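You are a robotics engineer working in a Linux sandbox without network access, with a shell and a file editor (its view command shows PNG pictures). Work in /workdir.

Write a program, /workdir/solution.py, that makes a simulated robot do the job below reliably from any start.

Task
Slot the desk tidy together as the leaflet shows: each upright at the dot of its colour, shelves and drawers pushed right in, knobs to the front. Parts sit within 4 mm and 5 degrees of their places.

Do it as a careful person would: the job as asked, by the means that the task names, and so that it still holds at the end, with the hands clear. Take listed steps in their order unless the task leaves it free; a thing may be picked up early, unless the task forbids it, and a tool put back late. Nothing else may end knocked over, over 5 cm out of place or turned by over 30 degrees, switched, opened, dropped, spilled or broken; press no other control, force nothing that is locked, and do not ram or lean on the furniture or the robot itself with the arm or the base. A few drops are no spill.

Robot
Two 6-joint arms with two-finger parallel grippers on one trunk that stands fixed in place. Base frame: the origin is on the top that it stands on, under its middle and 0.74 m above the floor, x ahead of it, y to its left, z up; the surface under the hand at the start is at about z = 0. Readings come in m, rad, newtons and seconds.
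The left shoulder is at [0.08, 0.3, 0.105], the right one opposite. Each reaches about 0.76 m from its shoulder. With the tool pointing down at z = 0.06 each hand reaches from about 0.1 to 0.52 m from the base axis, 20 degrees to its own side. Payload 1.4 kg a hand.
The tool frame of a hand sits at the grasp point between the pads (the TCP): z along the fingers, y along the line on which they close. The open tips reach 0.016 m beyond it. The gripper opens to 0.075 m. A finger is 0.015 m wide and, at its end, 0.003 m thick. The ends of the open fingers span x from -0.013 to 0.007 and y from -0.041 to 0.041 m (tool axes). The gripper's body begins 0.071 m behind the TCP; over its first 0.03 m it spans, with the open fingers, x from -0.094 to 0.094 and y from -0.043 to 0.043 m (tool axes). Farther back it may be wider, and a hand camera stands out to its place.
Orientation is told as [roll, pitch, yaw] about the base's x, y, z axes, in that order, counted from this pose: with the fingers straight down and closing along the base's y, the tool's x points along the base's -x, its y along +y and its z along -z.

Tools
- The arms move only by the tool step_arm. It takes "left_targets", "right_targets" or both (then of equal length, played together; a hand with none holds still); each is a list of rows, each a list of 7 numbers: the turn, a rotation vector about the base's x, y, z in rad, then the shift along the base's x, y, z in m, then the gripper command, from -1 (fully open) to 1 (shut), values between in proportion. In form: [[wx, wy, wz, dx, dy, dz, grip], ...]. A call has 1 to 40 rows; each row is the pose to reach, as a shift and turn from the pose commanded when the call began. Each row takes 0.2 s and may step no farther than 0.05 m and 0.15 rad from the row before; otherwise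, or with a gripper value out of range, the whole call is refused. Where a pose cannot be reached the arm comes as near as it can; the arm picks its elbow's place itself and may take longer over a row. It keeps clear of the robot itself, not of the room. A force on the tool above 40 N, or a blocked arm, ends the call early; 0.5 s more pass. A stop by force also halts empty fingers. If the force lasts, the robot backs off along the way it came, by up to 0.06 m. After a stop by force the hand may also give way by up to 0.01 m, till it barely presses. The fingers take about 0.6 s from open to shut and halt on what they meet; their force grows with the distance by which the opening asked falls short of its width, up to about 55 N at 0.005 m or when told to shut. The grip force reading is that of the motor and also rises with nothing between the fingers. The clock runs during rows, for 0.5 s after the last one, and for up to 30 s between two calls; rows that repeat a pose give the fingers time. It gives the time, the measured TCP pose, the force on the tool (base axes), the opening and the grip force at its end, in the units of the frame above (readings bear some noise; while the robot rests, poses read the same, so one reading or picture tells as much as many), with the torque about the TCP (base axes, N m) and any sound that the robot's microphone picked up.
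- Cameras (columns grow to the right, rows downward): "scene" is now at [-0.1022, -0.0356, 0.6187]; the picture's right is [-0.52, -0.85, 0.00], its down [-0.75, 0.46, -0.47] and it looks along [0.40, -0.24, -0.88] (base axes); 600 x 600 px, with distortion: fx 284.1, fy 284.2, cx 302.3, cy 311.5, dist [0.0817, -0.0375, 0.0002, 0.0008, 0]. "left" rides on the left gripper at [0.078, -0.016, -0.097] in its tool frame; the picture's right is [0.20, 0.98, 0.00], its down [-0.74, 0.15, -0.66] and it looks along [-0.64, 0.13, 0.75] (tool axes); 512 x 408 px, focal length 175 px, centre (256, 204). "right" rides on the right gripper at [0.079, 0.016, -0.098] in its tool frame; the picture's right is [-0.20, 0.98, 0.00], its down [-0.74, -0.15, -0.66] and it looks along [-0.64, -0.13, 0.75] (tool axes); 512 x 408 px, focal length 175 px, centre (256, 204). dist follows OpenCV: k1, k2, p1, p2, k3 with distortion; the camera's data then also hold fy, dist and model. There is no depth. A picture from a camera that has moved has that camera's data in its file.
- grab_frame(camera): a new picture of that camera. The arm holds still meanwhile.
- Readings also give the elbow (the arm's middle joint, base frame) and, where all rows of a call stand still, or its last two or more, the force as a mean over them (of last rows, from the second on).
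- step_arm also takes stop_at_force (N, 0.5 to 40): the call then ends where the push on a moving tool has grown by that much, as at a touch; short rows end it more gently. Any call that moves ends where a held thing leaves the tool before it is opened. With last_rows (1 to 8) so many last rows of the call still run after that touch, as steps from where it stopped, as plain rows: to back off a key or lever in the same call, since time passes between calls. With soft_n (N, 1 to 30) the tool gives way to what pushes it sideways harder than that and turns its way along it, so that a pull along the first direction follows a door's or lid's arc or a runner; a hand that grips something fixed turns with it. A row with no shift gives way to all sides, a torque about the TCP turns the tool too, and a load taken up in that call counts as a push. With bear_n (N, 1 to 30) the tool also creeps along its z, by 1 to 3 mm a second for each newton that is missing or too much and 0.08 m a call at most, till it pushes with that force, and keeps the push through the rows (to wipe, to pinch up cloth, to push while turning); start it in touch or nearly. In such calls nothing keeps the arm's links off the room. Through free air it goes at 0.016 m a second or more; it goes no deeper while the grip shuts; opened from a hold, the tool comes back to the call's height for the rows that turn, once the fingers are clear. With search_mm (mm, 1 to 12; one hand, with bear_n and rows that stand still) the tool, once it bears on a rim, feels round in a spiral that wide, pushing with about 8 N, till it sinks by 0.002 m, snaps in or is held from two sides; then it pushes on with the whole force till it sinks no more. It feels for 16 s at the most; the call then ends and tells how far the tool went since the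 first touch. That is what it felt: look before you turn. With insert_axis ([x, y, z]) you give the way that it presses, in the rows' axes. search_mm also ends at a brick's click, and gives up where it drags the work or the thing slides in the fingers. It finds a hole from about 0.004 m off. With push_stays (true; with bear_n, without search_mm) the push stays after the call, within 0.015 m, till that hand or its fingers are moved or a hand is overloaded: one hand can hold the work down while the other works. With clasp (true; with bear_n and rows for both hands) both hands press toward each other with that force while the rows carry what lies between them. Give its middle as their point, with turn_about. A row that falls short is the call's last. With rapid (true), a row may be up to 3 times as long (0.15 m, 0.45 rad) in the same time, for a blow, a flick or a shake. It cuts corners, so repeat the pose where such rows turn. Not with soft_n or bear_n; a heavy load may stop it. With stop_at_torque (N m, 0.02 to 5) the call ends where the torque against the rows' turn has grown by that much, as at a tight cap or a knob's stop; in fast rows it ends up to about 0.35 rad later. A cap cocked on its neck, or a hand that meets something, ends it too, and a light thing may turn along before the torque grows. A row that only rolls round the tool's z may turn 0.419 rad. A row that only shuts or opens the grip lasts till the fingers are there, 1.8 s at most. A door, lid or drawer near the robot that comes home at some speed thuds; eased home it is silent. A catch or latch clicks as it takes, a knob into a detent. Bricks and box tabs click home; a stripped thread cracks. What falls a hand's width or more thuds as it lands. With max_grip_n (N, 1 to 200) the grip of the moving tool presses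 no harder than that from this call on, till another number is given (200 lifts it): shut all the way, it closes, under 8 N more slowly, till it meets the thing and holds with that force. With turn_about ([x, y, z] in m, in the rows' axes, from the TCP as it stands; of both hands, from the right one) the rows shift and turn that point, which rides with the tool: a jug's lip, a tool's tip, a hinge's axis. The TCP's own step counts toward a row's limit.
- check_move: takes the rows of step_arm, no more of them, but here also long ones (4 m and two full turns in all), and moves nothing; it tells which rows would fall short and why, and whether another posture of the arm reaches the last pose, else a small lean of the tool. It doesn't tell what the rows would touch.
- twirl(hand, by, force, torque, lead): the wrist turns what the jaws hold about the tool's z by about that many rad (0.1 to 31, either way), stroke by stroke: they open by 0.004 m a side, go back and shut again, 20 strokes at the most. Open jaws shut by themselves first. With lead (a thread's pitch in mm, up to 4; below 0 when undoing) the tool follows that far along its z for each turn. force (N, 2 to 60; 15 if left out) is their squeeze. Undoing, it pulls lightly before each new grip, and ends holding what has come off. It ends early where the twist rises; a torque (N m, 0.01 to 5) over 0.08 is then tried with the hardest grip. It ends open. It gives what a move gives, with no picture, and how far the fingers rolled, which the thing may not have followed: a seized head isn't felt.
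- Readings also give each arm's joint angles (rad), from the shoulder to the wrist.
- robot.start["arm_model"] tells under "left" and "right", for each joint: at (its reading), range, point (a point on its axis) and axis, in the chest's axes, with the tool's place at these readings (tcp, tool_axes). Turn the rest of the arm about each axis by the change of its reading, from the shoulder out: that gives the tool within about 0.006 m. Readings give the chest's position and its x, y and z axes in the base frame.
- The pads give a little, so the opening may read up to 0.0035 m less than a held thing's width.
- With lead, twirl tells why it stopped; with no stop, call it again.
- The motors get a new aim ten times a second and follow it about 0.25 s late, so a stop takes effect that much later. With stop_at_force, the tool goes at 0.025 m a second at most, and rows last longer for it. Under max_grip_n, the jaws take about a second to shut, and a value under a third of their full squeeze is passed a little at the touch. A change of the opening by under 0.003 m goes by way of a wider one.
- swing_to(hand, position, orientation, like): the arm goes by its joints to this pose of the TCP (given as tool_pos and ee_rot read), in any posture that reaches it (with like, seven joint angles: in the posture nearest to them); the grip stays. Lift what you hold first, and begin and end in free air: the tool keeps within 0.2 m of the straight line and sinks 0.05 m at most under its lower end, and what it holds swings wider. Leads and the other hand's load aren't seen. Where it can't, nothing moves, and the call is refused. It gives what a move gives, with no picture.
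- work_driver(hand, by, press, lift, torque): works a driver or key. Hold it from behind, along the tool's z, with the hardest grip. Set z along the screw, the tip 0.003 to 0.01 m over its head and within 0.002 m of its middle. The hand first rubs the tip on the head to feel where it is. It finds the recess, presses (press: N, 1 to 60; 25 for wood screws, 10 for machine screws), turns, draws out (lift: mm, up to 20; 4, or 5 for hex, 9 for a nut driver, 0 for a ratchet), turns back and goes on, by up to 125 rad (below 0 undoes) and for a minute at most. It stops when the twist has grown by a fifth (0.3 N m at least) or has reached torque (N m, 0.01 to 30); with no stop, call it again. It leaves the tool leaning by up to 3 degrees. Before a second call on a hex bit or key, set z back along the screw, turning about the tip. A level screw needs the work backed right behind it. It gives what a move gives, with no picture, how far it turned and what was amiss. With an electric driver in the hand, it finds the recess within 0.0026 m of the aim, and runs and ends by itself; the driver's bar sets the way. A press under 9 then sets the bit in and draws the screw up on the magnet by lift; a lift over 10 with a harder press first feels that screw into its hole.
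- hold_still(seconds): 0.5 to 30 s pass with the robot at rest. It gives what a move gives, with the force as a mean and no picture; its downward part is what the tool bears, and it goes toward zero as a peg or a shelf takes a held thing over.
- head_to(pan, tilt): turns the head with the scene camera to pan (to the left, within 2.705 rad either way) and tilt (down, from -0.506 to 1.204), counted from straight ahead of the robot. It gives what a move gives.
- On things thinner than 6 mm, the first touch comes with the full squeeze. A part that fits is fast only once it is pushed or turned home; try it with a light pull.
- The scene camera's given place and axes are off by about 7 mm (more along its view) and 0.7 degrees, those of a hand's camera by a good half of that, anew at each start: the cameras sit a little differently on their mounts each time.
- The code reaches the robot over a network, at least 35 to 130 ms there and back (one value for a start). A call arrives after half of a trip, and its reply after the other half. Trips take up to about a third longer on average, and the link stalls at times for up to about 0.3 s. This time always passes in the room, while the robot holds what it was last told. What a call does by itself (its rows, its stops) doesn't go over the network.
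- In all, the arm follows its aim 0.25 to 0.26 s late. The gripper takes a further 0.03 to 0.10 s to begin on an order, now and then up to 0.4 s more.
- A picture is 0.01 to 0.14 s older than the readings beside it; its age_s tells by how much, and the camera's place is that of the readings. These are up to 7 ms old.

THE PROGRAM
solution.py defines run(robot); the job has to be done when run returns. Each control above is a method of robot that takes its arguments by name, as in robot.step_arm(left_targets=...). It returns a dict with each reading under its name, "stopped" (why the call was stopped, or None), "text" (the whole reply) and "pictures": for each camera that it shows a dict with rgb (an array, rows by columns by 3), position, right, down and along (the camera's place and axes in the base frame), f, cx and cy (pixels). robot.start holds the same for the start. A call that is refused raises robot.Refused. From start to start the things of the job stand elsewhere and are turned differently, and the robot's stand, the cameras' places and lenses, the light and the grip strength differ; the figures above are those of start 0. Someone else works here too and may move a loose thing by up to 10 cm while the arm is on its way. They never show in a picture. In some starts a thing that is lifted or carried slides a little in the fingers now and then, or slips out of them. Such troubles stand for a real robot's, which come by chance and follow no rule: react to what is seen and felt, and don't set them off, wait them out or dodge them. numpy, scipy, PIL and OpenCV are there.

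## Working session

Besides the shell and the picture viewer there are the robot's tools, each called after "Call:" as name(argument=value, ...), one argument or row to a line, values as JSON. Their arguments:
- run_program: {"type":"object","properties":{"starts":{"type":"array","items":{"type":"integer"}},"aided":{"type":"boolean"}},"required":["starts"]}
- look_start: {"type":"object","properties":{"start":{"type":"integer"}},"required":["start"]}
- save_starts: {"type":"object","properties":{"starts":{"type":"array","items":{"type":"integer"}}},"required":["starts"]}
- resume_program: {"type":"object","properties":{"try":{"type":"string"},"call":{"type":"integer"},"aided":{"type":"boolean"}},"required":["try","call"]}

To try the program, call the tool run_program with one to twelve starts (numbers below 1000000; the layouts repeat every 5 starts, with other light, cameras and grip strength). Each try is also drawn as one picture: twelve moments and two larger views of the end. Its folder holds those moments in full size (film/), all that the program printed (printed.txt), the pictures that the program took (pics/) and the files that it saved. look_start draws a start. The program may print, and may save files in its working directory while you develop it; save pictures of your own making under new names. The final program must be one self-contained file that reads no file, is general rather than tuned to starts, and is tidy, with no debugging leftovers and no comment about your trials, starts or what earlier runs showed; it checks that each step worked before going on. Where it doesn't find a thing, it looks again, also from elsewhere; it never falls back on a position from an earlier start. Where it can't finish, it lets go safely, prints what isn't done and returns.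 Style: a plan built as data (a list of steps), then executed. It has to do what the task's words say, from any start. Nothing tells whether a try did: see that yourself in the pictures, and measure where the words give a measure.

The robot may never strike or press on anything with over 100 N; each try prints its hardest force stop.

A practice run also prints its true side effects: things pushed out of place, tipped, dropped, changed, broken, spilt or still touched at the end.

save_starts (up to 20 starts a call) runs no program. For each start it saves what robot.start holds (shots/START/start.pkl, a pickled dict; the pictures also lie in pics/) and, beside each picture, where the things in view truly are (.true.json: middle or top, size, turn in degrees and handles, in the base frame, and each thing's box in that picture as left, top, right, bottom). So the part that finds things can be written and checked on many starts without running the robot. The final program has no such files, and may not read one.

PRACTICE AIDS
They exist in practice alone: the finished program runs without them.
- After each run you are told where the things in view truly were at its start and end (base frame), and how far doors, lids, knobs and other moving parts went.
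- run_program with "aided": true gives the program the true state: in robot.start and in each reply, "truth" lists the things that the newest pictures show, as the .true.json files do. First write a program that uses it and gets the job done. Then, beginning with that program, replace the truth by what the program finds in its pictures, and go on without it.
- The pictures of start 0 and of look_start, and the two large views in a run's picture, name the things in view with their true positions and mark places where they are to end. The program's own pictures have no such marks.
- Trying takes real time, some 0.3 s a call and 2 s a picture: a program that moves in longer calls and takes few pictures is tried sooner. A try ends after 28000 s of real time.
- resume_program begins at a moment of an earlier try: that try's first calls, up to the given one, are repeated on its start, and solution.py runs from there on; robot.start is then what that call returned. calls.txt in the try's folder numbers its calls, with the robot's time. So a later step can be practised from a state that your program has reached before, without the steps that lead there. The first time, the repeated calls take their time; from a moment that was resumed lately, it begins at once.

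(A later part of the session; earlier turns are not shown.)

```bash
cd /workdir; python3 -c "
import json,glob,pickle
for s in [0,2,3,4,6,7]:
    T={}
    for c in ['scene','left','right']:
        for t in json.load(open(f'shots/{s}/pics/000_{c}.true.json'))['things']:
            if 'leaflet' in t['name'] or 'rest' in t['name'] or 'holder' in t['name']: print(s,c,t)
    d=pickle.load(open(f'shots/{s}/start.pkl','rb'))
    for c,p in d['pictures'].items(): print(c,p['f'],p['cx'],p['cy'],p.get('dist'),p['rgb'].shape)
    print(d['arm_model']['left']['point'][0],d['arm_model']['right']['point'][0])
"
```

```text
0 scene {'name': 'short board holder', 'centre': [0.327, -0.526, 0.01], 'size': [0.16, 0.1, 0.02], 'yaw': -90.0, 'tilt': 0, 'foot_top_z': [0.0, 0.02], 'box': [339, 210, 390, 242]}
0 scene {'name': 'long board holder', 'centre': [0.42, -0.063, 0.01], 'size': [0.25, 0.11, 0.02], 'yaw': -93.0, 'tilt': 0, 'foot_top_z': [0.0, 0.02], 'box': [151, 228, 261, 301]}
0 left {'name': 'short board holder', 'centre': [0.327, -0.526, 0.01], 'size': [0.16, 0.1, 0.02], 'yaw': -90.0, 'tilt': 0, 'foot_top_z': [0.0, 0.02]}
0 left {'name': 'long board holder', 'centre': [0.42, -0.063, 0.01], 'size': [0.25, 0.11, 0.02], 'yaw': -93.0, 'tilt': 0, 'foot_top_z': [0.0, 0.02], 'box': [0, 51, 76, 168]}
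0 right {'name': 'short board holder', 'centre': [0.327, -0.526, 0.01], 'size': [0.16, 0.1, 0.02], 'yaw': -90.0, 'tilt': 0, 'foot_top_z': [0.0, 0.02], 'box': [227, 196, 317, 250]}
0 right {'name': 'long board holder', 'centre': [0.42, -0.063, 0.01], 'size': [0.25, 0.11, 0.02], 'yaw': -93.0, 'tilt': 0, 'foot_top_z': [0.0, 0.02], 'box': [434, 204, 512, 252]}
scene 284.1 302.3 311.5 [ 0.0817 -0.0375  0.0002  0.0008  0.    ] (600, 600, 3)
right 174.9 256.0 204.0 None (408, 512, 3)
left 174.9 256.0 204.0 None (408, 512, 3)
[0.06, 0.3, -0.0409] [0.06, -0.3, -0.0409]
2 scene {'name': 'long board holder', 'centre': [0.416, 0.364, 0.01], 'size': [0.25, 0.11, 0.02], 'yaw': -94.0, 'tilt': 0, 'foot_top_z': [0.0, 0.02], 'box': [110, 271, 220, 317]}
2 scene {'name': 'shelf rest', 'centre': [0.24, 0.366, 0.007], 'size': [0.25, 0.054, 0.014], 'yaw': -85.0, 'tilt': 0, 'foot_top_z': [0.0, 0.014], 'box': [121, 339, 200, 366]}
2 left {'name': 'long board holder', 'centre': [0.416, 0.364, 0.01], 'size': [0.25, 0.11, 0.02], 'yaw': -94.0, 'tilt': 0, 'foot_top_z': [0.0, 0.02], 'box': [202, 86, 429, 214]}
2 left {'name': 'shelf rest', 'centre': [0.24, 0.366, 0.007], 'size': [0.25, 0.054, 0.014], 'yaw': -85.0, 'tilt': 0, 'foot_top_z': [0.0, 0.014]}
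2 right {'name': 'long board holder', 'centre': [0.416, 0.364, 0.01], 'size': [0.25, 0.11, 0.02], 'yaw': -94.0, 'tilt': 0, 'foot_top_z': [0.0, 0.02]}
2 right {'name': 'shelf rest', 'centre': [0.24, 0.366, 0.007], 'size': [0.25, 0.054, 0.014], 'yaw': -85.0, 'tilt': 0, 'foot_top_z': [0.0, 0.014]}
scene 299.2 302.3 311.5 [ 0.0817 -0.0375  0.0002  0.0008  0.    ] (600, 600, 3)
right 174.9 256.0 204.0 None (408, 512, 3)
left 174.9 256.0 204.0 None (408, 512, 3)
[0.06, 0.3, -0.0409] [0.06, -0.3, -0.0409]
3 scene {'name': 'long board holder', 'centre': [0.421, 0.387, 0.01], 'size': [0.25, 0.11, 0.02], 'yaw': -90.0, 'tilt': 0, 'foot_top_z': [0.0, 0.02], 'box': [138, 238, 228, 276]}
3 scene {'name': 'shelf rest', 'centre': [0.223, 0.405, 0.007], 'size': [0.25, 0.054, 0.014], 'yaw': -77.0, 'tilt': 0, 'foot_top_z': [0.0, 0.014], 'box': [84, 300, 200, 334]}
3 left {'name': 'long board holder', 'centre': [0.421, 0.387, 0.01], 'size': [0.25, 0.11, 0.02], 'yaw': -90.0, 'tilt': 0, 'foot_top_z': [0.0, 0.02], 'box': [228, 109, 439, 216]}
3 left {'name': 'shelf rest', 'centre': [0.223, 0.405, 0.007], 'size': [0.25, 0.054, 0.014], 'yaw': -77.0, 'tilt': 0, 'foot_top_z': [0.0, 0.014], 'box': [287, 0, 300, 3]}
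3 right {'name': 'long board holder', 'centre': [0.421, 0.387, 0.01], 'size': [0.25, 0.11, 0.02], 'yaw': -90.0, 'tilt': 0, 'foot_top_z': [0.0, 0.02]}
3 right {'name': 'shelf rest', 'centre': [0.223, 0.405, 0.007], 'size': [0.25, 0.054, 0.014], 'yaw': -77.0, 'tilt': 0, 'foot_top_z': [0.0, 0.014]}
scene 284.0 302.3 311.5 [ 0.0817 -0.0375  0.0002  0.0008  0.    ] (600, 600, 3)
right 174.9 256.0 204.0 None (408, 512, 3)
left 174.9 256.0 204.0 None (408, 512, 3)
[0.06, 0.3, -0.0409] [0.06, -0.3, -0.0409]
4 scene {'name': 'long board holder', 'centre': [0.386, 0.404, 0.01], 'size': [0.25, 0.11, 0.02], 'yaw': -75.0, 'tilt': 0, 'foot_top_z': [0.0, 0.02], 'box': [147, 277, 220, 321]}
4 scene {'name': 'desk tidy leaflet', 'centre': [0.61, 0.181, 0.133], 'size': [0.42, 0.193, 0.265], 'yaw': -86.0, 'tilt': 0, 'foot_top_z': [0.0, 0.265], 'box': [188, 156, 338, 273]}
4 left {'name': 'long board holder', 'centre': [0.386, 0.404, 0.01], 'size': [0.25, 0.11, 0.02], 'yaw': -75.0, 'tilt': 0, 'foot_top_z': [0.0, 0.02], 'box': [236, 74, 503, 186]}
4 left {'name': 'desk tidy leaflet', 'centre': [0.61, 0.181, 0.133], 'size': [0.42, 0.193, 0.265], 'yaw': -86.0, 'tilt': 0, 'foot_top_z': [0.0, 0.265], 'box': [0, 175, 298, 408]}
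4 right {'name': 'long board holder', 'centre': [0.386, 0.404, 0.01], 'size': [0.25, 0.11, 0.02], 'yaw': -75.0, 'tilt': 0, 'foot_top_z': [0.0, 0.02]}
4 right {'name': 'desk tidy leaflet', 'centre': [0.61, 0.181, 0.133], 'size': [0.42, 0.193, 0.265], 'yaw': -86.0, 'tilt': 0, 'foot_top_z': [0.0, 0.265], 'box': [401, 175, 512, 338]}
scene 284.4 302.3 311.5 [ 0.0817 -0.0375  0.0002  0.0008  0.    ] (600, 600, 3)
right 174.9 256.0 204.0 None (408, 512, 3)
left 174.9 256.0 204.0 None (408, 512, 3)
[0.06, 0.3, -0.0409] [0.06, -0.3, -0.0409]
6 scene {'name': 'long board holder', 'centre': [0.387, 0.402, 0.01], 'size': [0.25, 0.11, 0.02], 'yaw': -89.0, 'tilt': 0, 'foot_top_z': [0.0, 0.02], 'box': [120, 223, 213, 264]}
6 scene {'name': 'short board holder', 'centre': [0.318, -0.13, 0.01], 'size': [0.16, 0.1, 0.02], 'yaw': -65.0, 'tilt': 0, 'foot_top_z': [0.0, 0.02], 'box': [329, 265, 409, 306]}
6 left {'name': 'long board holder', 'centre': [0.387, 0.402, 0.01], 'size': [0.25, 0.11, 0.02], 'yaw': -89.0, 'tilt': 0, 'foot_top_z': [0.0, 0.02], 'box': [245, 65, 481, 180]}
6 left {'name': 'short board holder', 'centre': [0.318, -0.13, 0.01], 'size': [0.16, 0.1, 0.02], 'yaw': -65.0, 'tilt': 0, 'foot_top_z': [0.0, 0.02]}
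6 right {'name': 'long board holder', 'centre': [0.387, 0.402, 0.01], 'size': [0.25, 0.11, 0.02], 'yaw': -89.0, 'tilt': 0, 'foot_top_z': [0.0, 0.02]}
6 right {'name': 'short board holder', 'centre': [0.318, -0.13, 0.01], 'size': [0.16, 0.1, 0.02], 'yaw': -65.0, 'tilt': 0, 'foot_top_z': [0.0, 0.02], 'box': [318, 0, 386, 137]}
scene 295.5 302.3 311.5 [ 0.0817 -0.0375  0.0002  0.0008  0.    ] (600, 600, 3)
right 174.9 256.0 204.0 None (408, 512, 3)
left 174.9 256.0 204.0 None (408, 512, 3)
[0.06, 0.3, -0.0409] [0.06, -0.3, -0.0409]
7 scene {'name': 'long board holder', 'centre': [0.416, 0.364, 0.01], 'size': [0.25, 0.11, 0.02], 'yaw': -94.0, 'tilt': 0, 'foot_top_z': [0.0, 0.02], 'box': [143, 281, 237, 327]}
7 scene {'name': 'shelf rest', 'centre': [0.24, 0.366, 0.007], 'size': [0.25, 0.054, 0.014], 'yaw': -85.0, 'tilt': 0, 'foot_top_z': [0.0, 0.014], 'box': [100, 348, 218, 372]}
7 left {'name': 'long board holder', 'centre': [0.416, 0.364, 0.01], 'size': [0.25, 0.11, 0.02], 'yaw': -94.0, 'tilt': 0, 'foot_top_z': [0.0, 0.02], 'box': [208, 88, 428, 211]}
7 left {'name': 'shelf rest', 'centre': [0.24, 0.366, 0.007], 'size': [0.25, 0.054, 0.014], 'yaw': -85.0, 'tilt': 0, 'foot_top_z': [0.0, 0.014]}
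7 right {'name': 'long board holder', 'centre': [0.416, 0.364, 0.01], 'size': [0.25, 0.11, 0.02], 'yaw': -94.0, 'tilt': 0, 'foot_top_z': [0.0, 0.02]}
7 right {'name': 'shelf rest', 'centre': [0.24, 0.366, 0.007], 'size': [0.25, 0.054, 0.014], 'yaw': -85.0, 'tilt': 0, 'foot_top_z': [0.0, 0.014]}
scene 296.2 302.3 311.5 [ 0.0817 -0.0375  0.0002  0.0008  0.    ] (600, 600, 3)
right 174.9 256.0 204.0 None (408, 512, 3)
left 174.9 256.0 204.0 None (408, 512, 3)
[0.06, 0.3, -0.0409] [0.06, -0.3, -0.0409]
```

View /workdir/runs/003_start2/pics/000_scene.png

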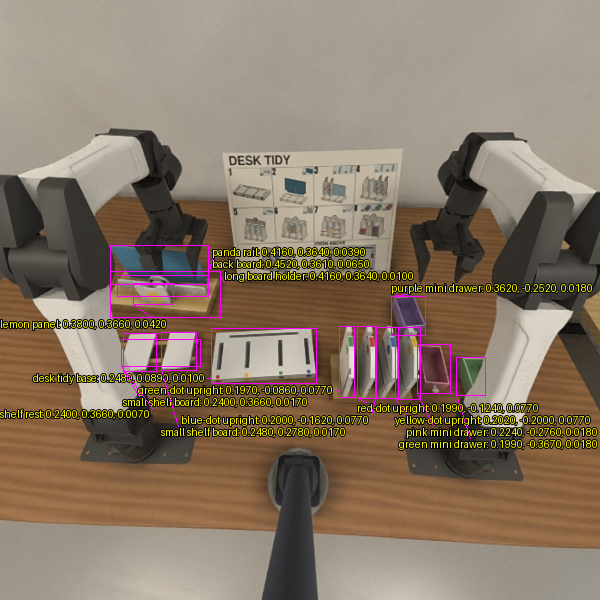

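View /workdir/runs/003_start2/pics/000_left.png

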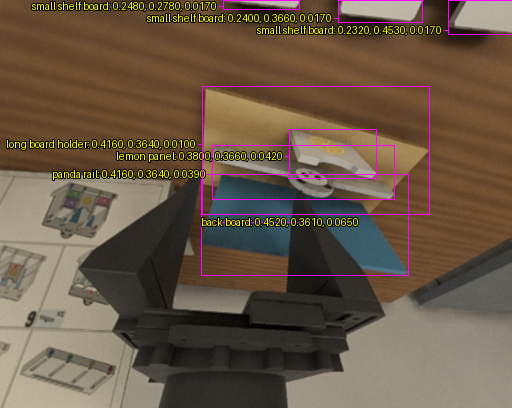

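```bash
mkdir -p /workdir/dev && cd /workdir/dev && cat > kin0.py <<'EOF'
import numpy as np
from scipy.spatial.transform import Rotation as Rot
R0 = np.diag([-1.0, 1.0, -1.0])
def rv(v): return Rot.from_rotvec(np.asarray(v, float)).as_matrix()
def rvec(R): return Rot.from_matrix(R).as_rotvec()
def rpy2R(r): return Rot.from_euler('xyz', r).as_matrix() @ R0
def R2rpy(R): return Rot.from_matrix(R @ R0.T).as_euler('xyz')
def T_(R, p):
    T = np.eye(4); T[:3, :3] = R; T[:3, 3] = p; return T
def inv(T): return T_(T[:3, :3].T, -T[:3, :3].T @ T[:3, 3])
J = [0, 1, 3, 4, 5, 6]
class Chain:
    def __init__(s, m, chest):
        s.at = np.array(m['at'])[J]; s.rng = np.array(m['range'])[J]
        s.pt = np.array(m['point'])[J] + chest
        s.ax = np.array(m['axis'])[J]; s.ax /= np.linalg.norm(s.ax, axis=1)[:, None]
        s.T0 = T_(Rot.from_matrix(np.array(m['tool_axes']).T).as_matrix(), np.array(m['tcp']) + chest)
    def fk(s, q, full=False):
        T = np.eye(4); P = []; A = []
        for i in range(6):
            P.append(T[:3, :3] @ s.pt[i] + T[:3, 3]); A.append(T[:3, :3] @ s.ax[i])
            R = rv(s.ax[i] * (q[i] - s.at[i]))
            T = T @ T_(R, s.pt[i] - R @ s.pt[i])
        T = T @ s.T0
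        return (T, np.array(P), np.array(A)) if full else T
    def ik(s, T, q, it=60):
        q = np.array(q, float)
        for _ in range(it):
            C, P, A = s.fk(q, True)
            e = np.r_[T[:3, 3] - C[:3, 3], 0.2 * rvec(T[:3, :3] @ C[:3, :3].T)]
            if np.linalg.norm(e) < 1e-5: break
            Jm = np.vstack([np.cross(A, C[:3, 3] - P).T, 0.2 * A.T])
            dq = np.linalg.solve(Jm.T @ Jm + 1e-5 * np.eye(6), Jm.T @ e)
            q = np.clip(q + dq * min(1, 0.4 / (np.abs(dq).max() + 1e-9)), s.rng[:, 0], s.rng[:, 1])
        return q, np.linalg.norm(e)
EOF
python3 -c "
from kin0 import *
import pickle
np.set_printoptions(precision=4,suppress=True,linewidth=150)
for st in [2,3,0]:
  d=pickle.load(open(f'../shots/{st}/start.pkl','rb'))
  for h in ['left','right']:
    c=Chain(d['arm_model'][h],np.array(d['chest position']))
    q=np.array(d[h+'_joint angles'])[J]
    T=c.fk(q); print(h,T[:3,3],R2rpy(T[:3,:3]),d[h+'_tool_pos'],d[h+'_ee_rot'])
    T,P,A=c.fk([0,0,np.pi/2,np.pi/2,np.pi/2,0],True)
    if st==2: print(T,P,A,sep='\n')
    p=d['pictures'][h]
    Tc=T_(np.c_[p['right'],p['down'],p['along']],p['position'])
    Tt=T_(rpy2R(d[h+'_ee_rot']),d[h+'_tool_pos'])
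    print((inv(Tt)@Tc)[:3])
"

```

```text
left [0.3973 0.2944 0.1176] [-0.0107  0.0007  0.0071] [0.3971, 0.2942, 0.1178] [-0.011, 0.0, 0.005]
[[-1.     -0.0001 -0.0001  0.281 ]
 [-0.0001  1.      0.0001  0.3   ]
 [ 0.0001  0.0001 -1.      0.1887]
 [ 0.      0.      0.      1.    ]]
[[0.06   0.3    0.0641]
 [0.08   0.3    0.105 ]
 [0.08   0.2999 0.369 ]
 [0.325  0.3    0.429 ]
 [0.3645 0.3    0.355 ]
 [0.325  0.3001 0.3197]]
[[ 0.      0.     -1.    ]
 [-0.      1.      0.    ]
 [-0.      1.      0.    ]
 [-0.      1.      0.    ]
 [ 1.      0.     -0.0001]
 [ 0.0001 -0.0001  1.    ]]
[[ 0.2042 -0.7394 -0.6415  0.078 ]
 [ 0.9789  0.1544  0.1336 -0.0166]
 [ 0.0002 -0.6553  0.7554 -0.0984]]
right [ 0.3985 -0.2946  0.1245] [ 0.0107  0.0085 -0.005 ] [0.3983, -0.2951, 0.1244] [0.009, 0.01, -0.005]
[[-1.      0.      0.0001  0.281 ]
 [ 0.      1.      0.0001 -0.3   ]
 [-0.0001  0.0001 -1.      0.1887]
 [ 0.      0.      0.      1.    ]]
[[ 0.06   -0.3     0.0641]
 [ 0.08   -0.3     0.105 ]
 [ 0.08   -0.2999  0.369 ]
 [ 0.325  -0.3     0.4291]
 [ 0.3645 -0.3     0.3551]
 [ 0.325  -0.3     0.3198]]
[[ 0.      0.      1.    ]
 [ 0.0001  1.      0.    ]
 [ 0.0001  1.     -0.    ]
 [ 0.0001  1.     -0.    ]
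 [-1.      0.     -0.0001]
 [ 0.0001  0.0001 -1.    ]]
[[-0.2032 -0.7393 -0.6419  0.0785]
 [ 0.9792 -0.1534 -0.1334  0.0171]
 [ 0.0003 -0.6557  0.755  -0.0975]]
left [0.3979 0.2938 0.1173] [-0.0118  0.0015  0.0059] [0.3976, 0.2934, 0.1172] [-0.012, 0.002, 0.004]
[[ 0.2033 -0.7384 -0.643   0.0782]
 [ 0.9791  0.1536  0.1333 -0.0165]
 [ 0.0004 -0.6566  0.7543 -0.0983]]
right [ 0.398  -0.2946  0.125 ] [ 0.0106  0.0096 -0.0051] [0.398, -0.2943, 0.125] [0.01, 0.009, -0.005]
[[-0.2027 -0.7385 -0.643   0.0783]
 [ 0.9793 -0.1536 -0.1324  0.0163]
 [-0.001  -0.6564  0.7544 -0.0973]]
left [0.3981 0.2949 0.1179] [-0.0107  0.0036  0.0031] [0.3977, 0.2948, 0.1175] [-0.011, 0.005, 0.003]
[[ 0.2025 -0.7376 -0.6442  0.0777]
 [ 0.9793  0.1529  0.1327 -0.0166]
 [ 0.0006 -0.6576  0.7534 -0.0971]]
right [ 0.1584 -0.5388  0.1241] [ 0.0057  0.0179 -0.0119] [0.1582, -0.539, 0.1244] [0.005, 0.018, -0.012]
[[-0.2028 -0.7374 -0.6443  0.0783]
 [ 0.9792 -0.1523 -0.1339  0.0161]
 [ 0.0005 -0.658   0.753  -0.0969]]
```

```bash
cd /workdir/dev && cat > xbase.py <<'EOF'
import pickle, cv2
CAM = {'left': T_(np.array([[0.2033,-0.7384,-0.643],[0.9791,0.1536,0.1333],[0.0004,-0.6566,0.7543]]), [0.078,-0.0165,-0.0977]),
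       'right': T_(np.array([[-0.2029,-0.7384,-0.643],[0.9792,-0.1534,-0.1333],[0.0,-0.6566,0.7543]]), [0.078,0.0165,-0.0975])}
class X:
    def __init__(s, robot):
        s.r = robot; s.last = robot.start; s.log = []
        s.cmd = {h: s.meas(h) for h in ('left', 'right')}
        s.grip = {h: -1.0 for h in ('left', 'right')}
    def meas(s, h): return T_(rpy2R(s.last[h + '_ee_rot']), s.last[h + '_tool_pos'])
    def go(s, h, T, grip=None, step=0.03, hold=1, **kw):
        C = s.cmd[h]
        if grip is not None: s.grip[h] = grip
        w = rvec(T[:3, :3] @ C[:3, :3].T); d = T[:3, 3] - C[:3, 3]
        n = int(max(1, np.ceil(np.linalg.norm(w) / 0.12), np.ceil(np.linalg.norm(d) / step)))
        rows = [[*(w * k / n), *(d * k / n), s.grip[h]] for k in range(1, n + 1)]
        rows += [rows[-1]] * hold
        s.last = s.r.step_arm(**{h + '_targets': [[float(v) for v in r] for r in rows]}, **kw)
        s.cmd[h] = T.copy()
        M = s.meas(h)
        print(h, 'go', np.round(T[:3, 3], 3), 'err mm', np.round(1000 * (M[:3, 3] - T[:3, 3]), 1), 'deg', np.round(np.degrees(rvec(M[:3, :3] @ T[:3, :3].T)), 2), 'F', s.last[h + '_contact_force'], s.last['stopped'], list(s.last['pictures']), 't', s.last['t'])
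        s.keep(s.last, 'go')
        return s.last
    def keep(s, r, tag):
        s.log.append((tag, {h: s.cmd[h].copy() for h in s.cmd}, r))
    def pic(s, c, tag=''):
        r = s.r.grab_frame(camera=c); s.keep(r, 'pic ' + c + ' ' + tag); return r
    def save(s): pickle.dump(s.log, open('log.pkl', 'wb'))
def pose(x, y, z, roll=0, pitch=0, yaw=0): return T_(rpy2R(np.radians([roll, pitch, yaw])), [x, y, z])
EOF
cat > x1.py <<'EOF'
def run(robot):
    x = X(robot)
    L, R = 'left', 'right'
    x.go(L, pose(0.38, 0.294, 0.22)); x.pic(L)
    print(x.last['text'])
    print(x.log[-1][2]['text'])
    for y in (0.33, 0.23, 0.13, 0.03):
        x.go(L, pose(0.50, y, 0.27, 0, -30, 0)); x.pic(L, 'leaf')
    for y in (0.03, 0.13, 0.23, 0.30):
        x.go(L, pose(0.49, y, 0.19, 0, -30, 0)); x.pic(L, 'leaf')
    for y in (0.23, 0.13, 0.05):
        x.go(L, pose(0.48, y, 0.12 if y<0.2 else 0.16, 0, -30, 0)); x.pic(L, 'leaf')
    x.go(L, pose(0.33, 0.1, 0.12, 0, 0, -22)); x.pic(L, 'base')
    x.go(L, pose(0.30, 0.1, 0.06, 0, 0, -22)); x.pic(L, 'base')
    x.go(L, pose(0.30, 0.1, 0.06, 0, 25, -22)); x.pic(L, 'base')
    x.go(L, pose(0.30, 0.1, 0.2, 0, 0, 0)); x.pic(L, 'base')
    x.go(L, pose(0.30, 0.39, 0.2, 0, 0, 15)); x.pic(L, 'long')
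    x.go(L, pose(0.27, 0.39, 0.10, 0, 0, 15)); x.pic(L, 'long')
    x.save()
EOF
cat kin0.py xbase.py x1.py > ../solution.py
```

```text
(no output)
```

Call:
run_program(
  starts=[4],
  aided=true,
)

```text
start 4: the program ran to its end; ended at 30 s after 36 calls; force stops 0; side effects: dt panel is still touched; picture: runs/004_start4/film.png
truly, at the start (base frame, m): desk tidy base middle [0.259, 0.105, 0.01], turned -112.0 degrees; red-dot upright middle [0.136, -0.113, 0.077], turned -68.0 degrees; yellow-dot upright middle [0.164, -0.184, 0.077], turned -68.0 degrees; green-dot upright middle [0.122, -0.078, 0.077], turned -68.0 degrees; blue-dot upright middle [0.15, -0.148, 0.077], turned -68.0 degrees; back board middle [0.42, 0.413, 0.065], turned -75.0 degrees; panda rail middle [0.386, 0.404, 0.039], turned -75.0 degrees; lemon panel middle [0.351, 0.395, 0.042], turned -75.0 degrees; small shelf board middle [0.209, 0.471, 0.017], turned -101.0 degrees; small shelf board middle [0.192, 0.385, 0.017], turned -101.0 degrees; small shelf board middle [0.175, 0.298, 0.017], turned -101.0 degrees; pink mini drawer middle [0.237, -0.275, 0.018], turned -94.0 degrees; green mini drawer middle [0.254, -0.379, 0.018], turned -55.0 degrees; purple mini drawer middle [0.48, -0.176, 0.018], turned -73.0 degrees; long board holder middle [0.386, 0.404, 0.01], turned -75.0 degrees; desk tidy leaflet middle [0.61, 0.181, 0.133], turned -86.0 degrees
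truly, at the end (base frame, m): desk tidy base middle [0.312, 0.042, 0.01], turned -105.0 degrees; red-dot upright middle [0.136, -0.113, 0.077], turned -68.0 degrees; yellow-dot upright middle [0.164, -0.184, 0.077], turned -68.0 degrees; green-dot upright middle [0.122, -0.078, 0.077], turned -68.0 degrees; blue-dot upright middle [0.15, -0.148, 0.077], turned -68.0 degrees; back board middle [0.42, 0.413, 0.065], turned -75.0 degrees; panda rail middle [0.386, 0.404, 0.039], turned -75.0 degrees; lemon panel middle [0.353, 0.395, 0.042], turned -75.0 degrees; small shelf board middle [0.209, 0.471, 0.017], turned -101.0 degrees; small shelf board middle [0.192, 0.385, 0.017], turned -101.0 degrees; small shelf board middle [0.175, 0.298, 0.017], turned -101.0 degrees; pink mini drawer middle [0.237, -0.275, 0.018], turned -94.0 degrees; green mini drawer middle [0.254, -0.379, 0.018], turned -55.0 degrees; purple mini drawer middle [0.48, -0.176, 0.018], turned -73.0 degrees; shelf rest middle [0.192, 0.385, 0.007], turned -101.0 degrees; long board holder middle [0.386, 0.404, 0.01], turned -75.0 degrees
 of reach, approached as far as the arm can: row 2 (row 2: joint 4 at its end (1 is at the shoulder); short by 0.011 m and 0.0 rad)
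right_tool_pos: [0.3977, -0.2949, 0.1253]
right_ee_rot: [0.009, 0.01, -0.004]
right_contact_force: [0.2, -0.6, 0.2]
right_torque: [0.03, -0.01, -0.02]
right_opening: 0.075
right_grip_force: 0.0
right_joint angles: [0.009, 0.442, 0.0, 1.283, 1.428, 1.562, 0.012]
right_elbow: [0.1932, -0.2989, 0.344]
left joints allow a turn about the tool's z of: [2.094, -2.094]
chest position: [0.0002, -0.0, 0.105]
chest axes: [[1.0, 0.0, 0.0], [0.0, 1.0, 0.0], [0.0, 0.0, 1.0]]
head pan, tilt: [0.084, 0.948]
taken
left go [0.5  0.33 0.27] err mm [  4.3  -1.1 -58.1] deg [-0.15 -0.08  0.32] F [-4.4, -0.8, -2.8] None [] t 2.8
left go [0.5  0.23 0.27] err mm [ 10.4   0.6 -55.1] deg [-0.9  -1.74 -1.22] F [-4.3, 0.9, -3.6] None [] t 4.5
left go [0.5  0.13 0.27] err mm [ 11.   -0.1 -52. ] deg [-1.04 -1.8  -1.02] F [-4.7, 2.5, -3.4] None [] t 6.4
left go [0.5  0.03 0.27] err mm [ 12.5  71.8 -56.5] deg [-1.04 -1.62 -1.25] F [-1.2, -0.4, 0.3] None [] t 7.5
left go [0.49 0.03 0.19] err mm [ 10.9  74.8 -69.7] deg [ 0.16  1.01 -0.72] F [5.1, -1.7, 1.0] None [] t 8.9
left go [0.49 0.13 0.19] err mm [ 12.1  73.7 -67.7] deg [0.2  0.04 0.74] F [4.0, -1.2, 1.2] None [] t 10.6
left go [0.49 0.23 0.19] err mm [ 11.   75.5 -66.4] deg [-0.15  0.09  0.72] F [4.2, 0.0, 1.5] None [] t 12.3
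left go [0.49 0.3  0.19] err mm [  9.   72.8 -62.1] deg [-0.19 -1.    0.57] F [-1.9, -0.8, -1.1] None [] t 13.7
left go [0.48 0.23 0.16] err mm [ 11.7  72.4 -65.2] deg [-0.84  0.21 -1.17] F [3.2, 0.7, 1.2] None [] t 15.2
left go [0.48 0.13 0.12] err mm [ 14.   72.9 -48.9] deg [-1.04 -1.91 -1.31] F [0.2, 0.2, 1.5] None [] t 16.9
left go [0.48 0.05 0.12] err mm [ 10.8  74.1 -56.5] deg [-1.19 -1.91 -1.34] F [-3.7, 1.9, -1.7] None [] t 18.4
left go [0.33 0.1  0.12] err mm [ 16.6  72.3 -63.3] deg [-0.34 -1.47  0.52] F [2.9, -1.0, 0.6] None [] t 20.5
left go [0.3  0.1  0.06] err mm [ 25.6  78.  -24.5] deg [-1.93 -4.47 -0.01] F [3.3, 3.1, 22.4] None [] t 21.9
left go [0.3  0.1  0.06] err mm [ 20.7  76.1 -25.8] deg [-2.41 -3.99  0.42] F [3.8, 0.9, 14.8] None [] t 23.6
left go [0.3 0.1 0.2] err mm [ 11.5  71.9 -66.4] deg [-0.63 -0.11 -0.97] F [0.3, 0.1, -0.8] None [] t 25.5
left go [0.3  0.39 0.2 ] err mm [ 11.8  73.6 -59.3] deg [ 0.7  -1.47  0.7 ] F [-3.1, -1.7, -1.7] None [] t 28.4
left go [0.27 0.39 0.1 ] err mm [  7.   70.5 -57.4] deg [-1.08  0.72  0.19] F [0.7, 1.7, 3.7] None [] t 30.0
```

```bash
cd /workdir; ls runs/004_start4 runs/004_start4/pics | head -80; head -40 runs/004_start4/printed.txt; head -5 runs/004_start4/calls.txt
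```

```text
runs/004_start4:
calls.txt
film
film.png
log.pkl
pics
printed.txt
solution.py

runs/004_start4/pics:
000_left.json
000_left.png
000_right.json
000_right.png
000_scene.json
000_scene.png
002_left.json
002_left.png
004_left.json
004_left.png
006_left.json
006_left.png
009_left.json
009_left.png
011_left.json
011_left.png
013_left.json
013_left.png
015_left.json
015_left.png
018_left.json
018_left.png
020_left.json
020_left.png
022_left.json
022_left.png
024_left.json
024_left.png
027_left.json
027_left.png
029_left.json
029_left.png
031_left.json
031_left.png
034_left.json
034_left.png
036_left.json
036_left.png
038_left.json
038_left.png
041_left.json
041_left.png
left go [0.38  0.294 0.22 ] err mm [ 15.9  -0.5 -65. ] deg [-0.69 -1.2   0.05] F [-1.4, 0.2, -1.7] None [] t 1.0
t: 1.0
left_tool_pos: [0.3959, 0.2935, 0.155]
left_ee_rot: [-0.012, -0.021, 0.001]
left_contact_force: [-1.4, 0.2, -1.7]
left_torque: [-0.02, -0.03, 0.0]
left_opening: 0.075
left_grip_force: 0.1
left_joint angles: [0.012, 0.421, 0.0, 1.192, 1.508, 1.559, 0.012]
left_elbow: [0.1882, 0.2991, 0.3459]
left hand out of reach, approached as far as the arm can: row 2 (row 2: joint 4 at its end (1 is at the shoulder); short by 0.011 m and 0.0 rad)
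right_tool_pos: [0.3977, -0.2949, 0.1253]
right_ee_rot: [0.009, 0.01, -0.004]
right_contact_force: [0.2, -0.6, 0.2]
right_torque: [0.03, -0.01, -0.02]
right_opening: 0.075
right_grip_force: 0.0
right_joint angles: [0.009, 0.442, 0.0, 1.283, 1.428, 1.562, 0.012]
right_elbow: [0.1932, -0.2989, 0.344]
left joints allow a turn about the tool's z of: [2.094, -2.094]
chest position: [0.0002, -0.0, 0.105]
chest axes: [[1.0, 0.0, 0.0], [0.0, 1.0, 0.0], [0.0, 0.0, 1.0]]
head pan, tilt: [0.084, 0.948]
taken
left go [0.5  0.33 0.27] err mm [  4.3  -1.1 -58.1] deg [-0.15 -0.08  0.32] F [-4.4, -0.8, -2.8] None [] t 2.8
left go [0.5  0.23 0.27] err mm [ 10.4   0.6 -55.1] deg [-0.9  -1.74 -1.22] F [-4.3, 0.9, -3.6] None [] t 4.5
left go [0.5  0.13 0.27] err mm [ 11.   -0.1 -52. ] deg [-1.04 -1.8  -1.02] F [-4.7, 2.5, -3.4] None [] t 6.4
left go [0.5  0.03 0.27] err mm [ 12.5  71.8 -56.5] deg [-1.04 -1.62 -1.25] F [-1.2, -0.4, 0.3] None [] t 7.5
left go [0.49 0.03 0.19] err mm [ 10.9  74.8 -69.7] deg [ 0.16  1.01 -0.72] F [5.1, -1.7, 1.0] None [] t 8.9
left go [0.49 0.13 0.19] err mm [ 12.1  73.7 -67.7] deg [0.2  0.04 0.74] F [4.0, -1.2, 1.2] None [] t 10.6
left go [0.49 0.23 0.19] err mm [ 11.   75.5 -66.4] deg [-0.15  0.09  0.72] F [4.2, 0.0, 1.5] None [] t 12.3
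left go [0.49 0.3  0.19] err mm [  9.   72.8 -62.1] deg [-0.19 -1.    0.57] F [-1.9, -0.8, -1.1] None [] t 13.7
left go [0.48 0.23 0.16] err mm [ 11.7  72.4 -65.2] deg [-0.84  0.21 -1.17] F [3.2, 0.7, 1.2] None [] t 15.2
left go [0.48 0.13 0.12] err mm [ 14.   72.9 -48.9] deg [-1.04 -1.91 -1.31] F [0.2, 0.2, 1.5] None [] t 16.9
left go [0.48 0.05 0.12] err mm [ 10.8  74.1 -56.5] deg [-1.19 -1.91 -1.34] F [-3.7, 1.9, -1.7] None [] t 18.4
left go [0.33 0.1  0.12] err mm [ 16.6  72.3 -63.3] deg [-0.34 -1.47  0.52] F [2.9, -1.0, 0.6] None [] t 20.5
left go [0.3  0.1  0.06] err mm [ 25.6  78.  -24.5] deg [-1.93 -4.47 -0.01] F [3.3, 3.1, 22.4] None [] t 21.9
left go [0.3  0.1  0.06] err mm [ 20.7  76.1 -25.8] deg [-2.41 -3.99  0.42] F [3.8, 0.9, 14.8] None [] t 23.6
left go [0.3 0.1 0.2] err mm [ 11.5  71.9 -66.4] deg [-0.63 -0.11 -0.97] F [0.3, 0.1, -0.8] None [] t 25.5
left go [0.3  0.39 0.2 ] err mm [ 11.8  73.6 -59.3] deg [ 0.7  -1.47  0.7 ] F [-3.1, -1.7, -1.7] None [] t 28.4
1 1.0 s step_arm
2 1.1 s grab_frame
3 2.8 s step_arm
4 2.9 s grab_frame
5 4.5 s step_arm
```

```bash
cd /workdir; cat > dev/mont.py <<'EOF'
import sys,cv2,numpy as np
def mont(files,out,cols=3,scale=1.0,rot=True,crop=None):
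    ims=[]
    for f in files:
        im=cv2.imread(f) if isinstance(f,str) else f
        if crop: im=im[crop[1]:crop[3],crop[0]:crop[2]]
        if rot: im=im[::-1,::-1]
        im=cv2.resize(im,None,fx=scale,fy=scale,interpolation=cv2.INTER_CUBIC)
        if isinstance(f,str): cv2.putText(im,f.split('/')[-1][:-4],(4,14),0,0.45,(0,255,255),1)
        ims.append(im)
    h=max(i.shape[0] for i in ims); w=max(i.shape[1] for i in ims)
    ims=[cv2.copyMakeBorder(i,0,h-i.shape[0],0,w-i.shape[1],0) for i in ims]
    while len(ims)%cols: ims.append(np.zeros_like(ims[0]))
    cv2.imwrite(out,np.vstack([np.hstack(ims[i:i+cols]) for i in range(0,len(ims),cols)]))
if __name__=='__main__':
    import glob
    run=glob.glob('/workdir/runs/'+sys.argv[1]+'*')[0]; cols=int(sys.argv[2]); sc=float(sys.argv[3])
    fs=[glob.glob(f'{run}/pics/{n}*.png')[0] for n in sys.argv[4:]]
    mont(fs,'/workdir/v/a.png',cols,sc)
EOF
python3 dev/mont.py 004 2 1.5 004 006 009 011 015 018
```

```text
(no output)
```

View /workdir/v/a.png

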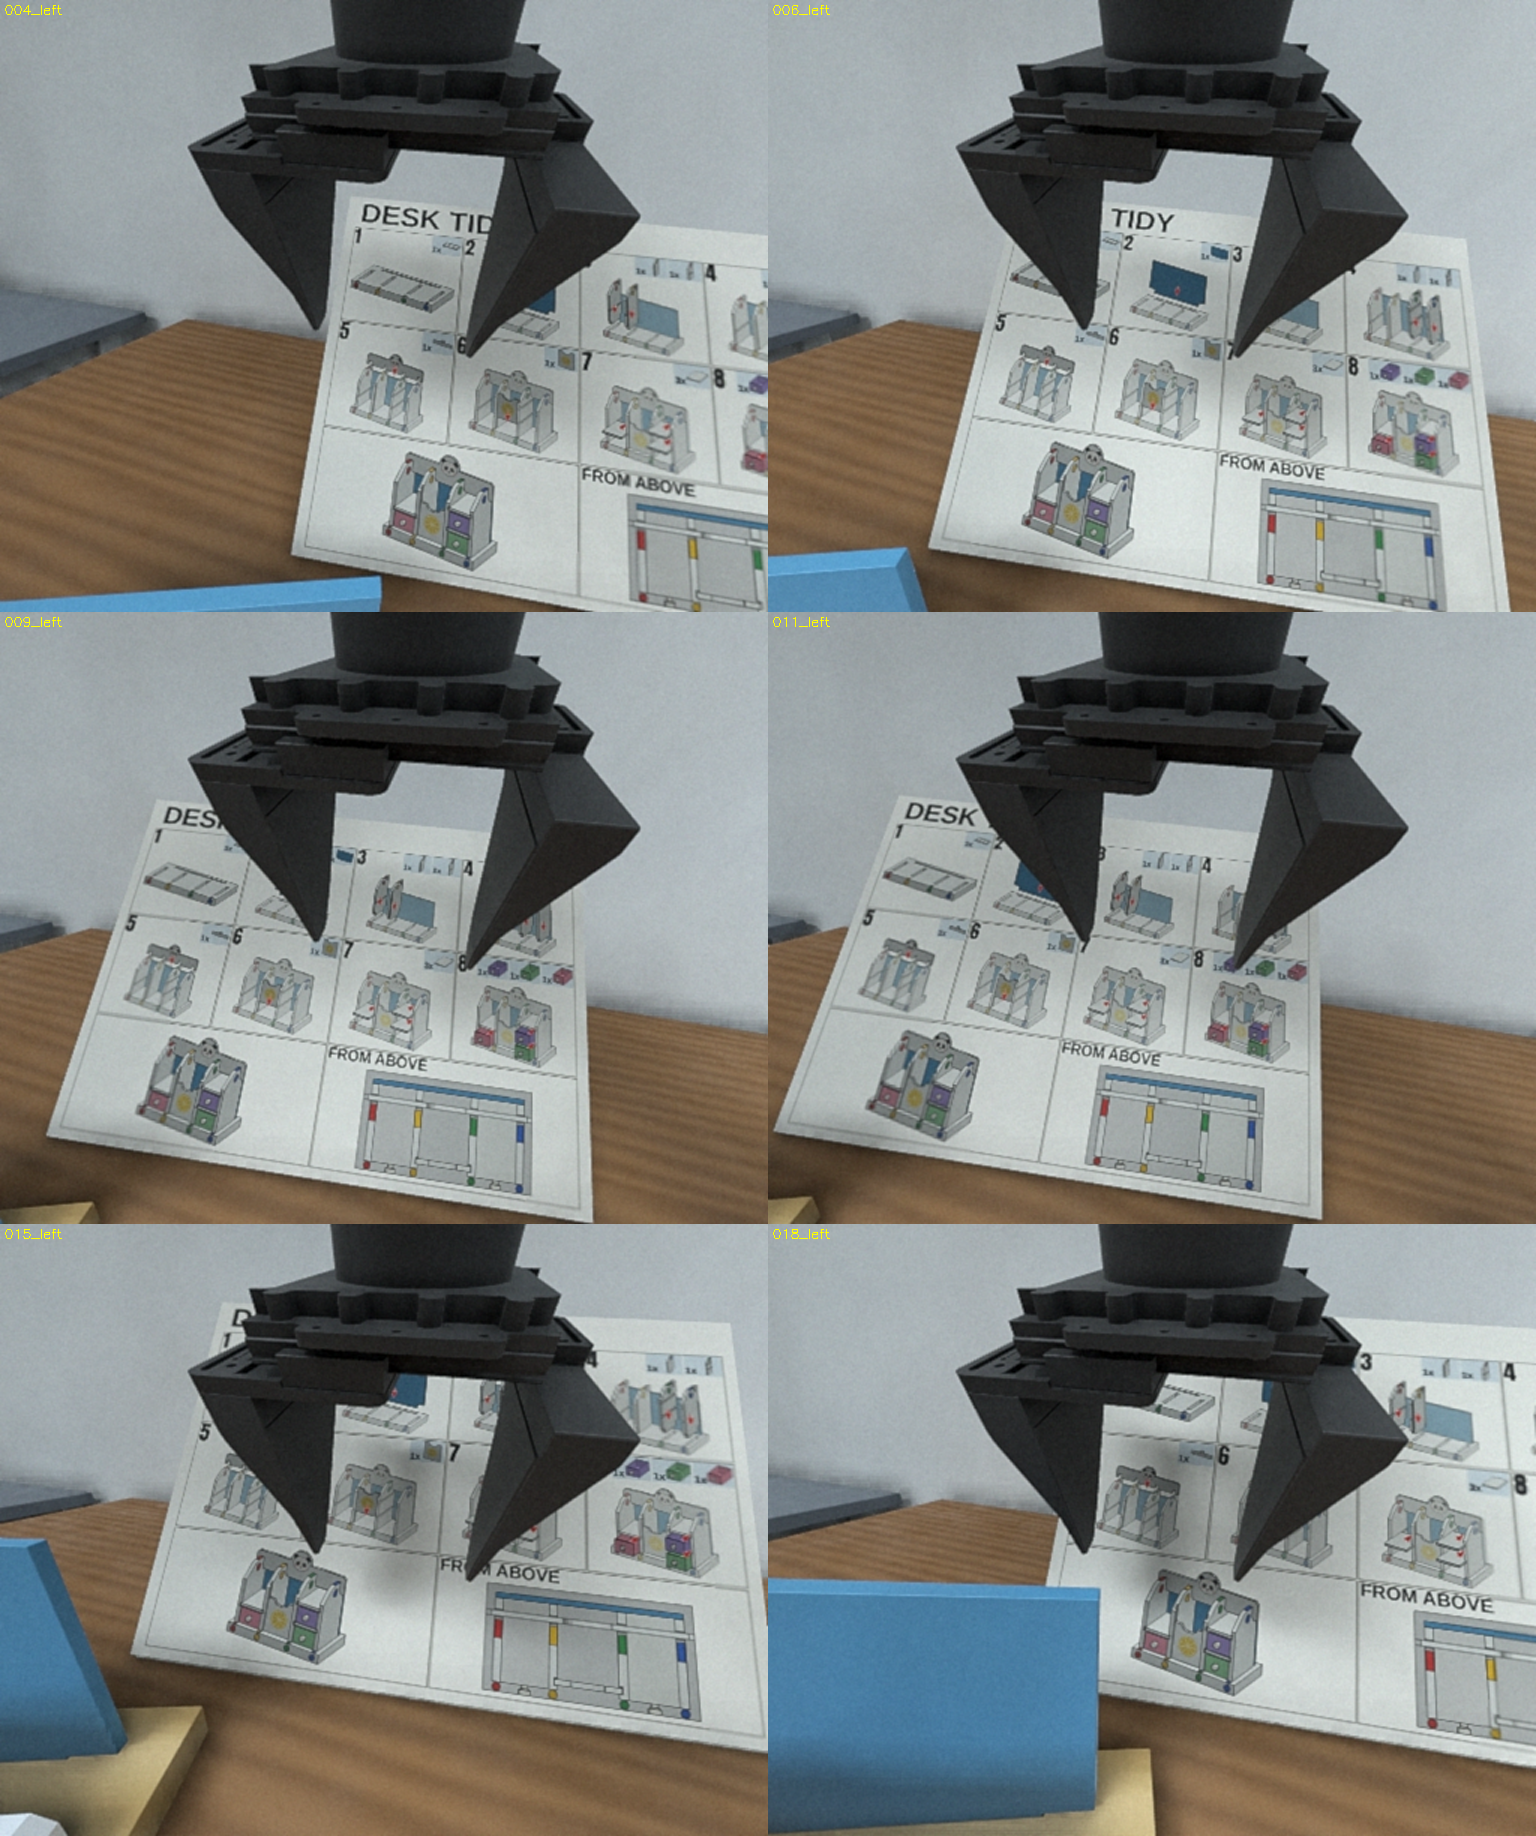

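```bash
cd /workdir/dev; python3 -c "
from kin0 import *
import pickle
np.set_printoptions(precision=3,suppress=True,linewidth=170)
L=pickle.load(open('../runs/004_start4/log.pkl','rb'))
for tag,c,r in L:
    if tag=='go':
        for l in r['text'].split('\n'):
            if 'reach' in l or 'stop' in l: print(r['t'],l, r['left_joint angles'], [k for k in r if k not in L[2][2]])
print(L[1][2].keys()); print(L[1][2]['truth'][0])
d=pickle.load(open(f'../shots/2/start.pkl','rb'))
c=Chain(d['arm_model']['left'],np.array(d['chest position']))
def pose(x, y, z, roll=0, pitch=0, yaw=0): return T_(rpy2R(np.radians([roll, pitch, yaw])), [x, y, z])
for pitch in [20,0,-15,-30,-60,-90]:
    print('pitch',pitch)
    for z in [0.30,0.26,0.22,0.18,0.14,0.10,0.06,0.02]:
        s=''
        for r in np.arange(0.06,0.76,0.02):
            q,e=c.ik(pose(0.06+r,0.3,z,0,pitch,0),[0,0.4,1.3,0.8,1.57,0])
            s+='#' if e<1e-3 else '.'
        print('  z',z,s)
print('        r=0.06 step .02')
"

```

```text
1.0 left hand out of reach, approached as far as the arm can: row 2 (row 2: joint 4 at its end (1 is at the shoulder); short by 0.011 m and 0.0 rad) [0.012, 0.421, 0.0, 1.192, 1.508, 1.559, 0.012] ['left hand out of reach, approached as far as the arm can']
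7.5 left hand out of reach, approached as far as the arm can: row 2 (row 2: joint 4 at its end (1 is at the shoulder); short by 0.024 m and 0.0 rad) [0.449, 0.846, 0.0, 0.267, 1.513, 1.775, 0.379] ['left hand out of reach, approached as far as the arm can']
dict_keys(['stopped', 'text', 'taken', 'truth', 'pictures'])
{'name': 'desk tidy base', 'centre': [0.259, 0.105, 0.01], 'size': [0.222, 0.116, 0.02], 'yaw': -112.0, 'tilt': 0, 'foot_top_z': [0.0, 0.02]}
pitch 20
  z 0.3 ...................................
  z 0.26 ...................................
  z 0.22 ...................................
  z 0.18 ...................................
  z 0.14 ...................................
  z 0.1 ##########.........................
  z 0.06 #############......................
  z 0.02 ###############....................
pitch 0
  z 0.3 ...................................
  z 0.26 ...................................
  z 0.22 ...................................
  z 0.18 ........##.........................
  z 0.14 ..##############...................
  z 0.1 ##################.................
  z 0.06 ####################...............
  z 0.02 #####################..............
pitch -15
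  z 0.3 ...................................
  z 0.26 ...................................
  z 0.22 ......##########...................
  z 0.18 ..#################................
  z 0.14 #####################..............
  z 0.1 ######################.............
  z 0.06 #######################............
  z 0.02 ########################...........
pitch -30
  z 0.3 .........######....................
  z 0.26 ....################...............
  z 0.22 ..####################.............
  z 0.18 .######################............
  z 0.14 #########################..........
  z 0.1 ##########################.........
  z 0.06 ###########################........
  z 0.02 ###########################........
pitch -60
  z 0.3 ###########################........
  z 0.26 ############################.......
  z 0.22 ##############################.....
  z 0.18 ###############################....
  z 0.14 ...#############################...
  z 0.1 .....############################..
  z 0.06 ......###########################..
  z 0.02 ..........#######################..
pitch -90
  z 0.3 ..###############################..
  z 0.26 ......############################.
  z 0.22 .......############################
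  z 0.18 .........##########################
  z 0.14 ............#######################
  z 0.1 ..............#####################
  z 0.06 ...................################
  z 0.02 ......................#############
        r=0.06 step .02
```

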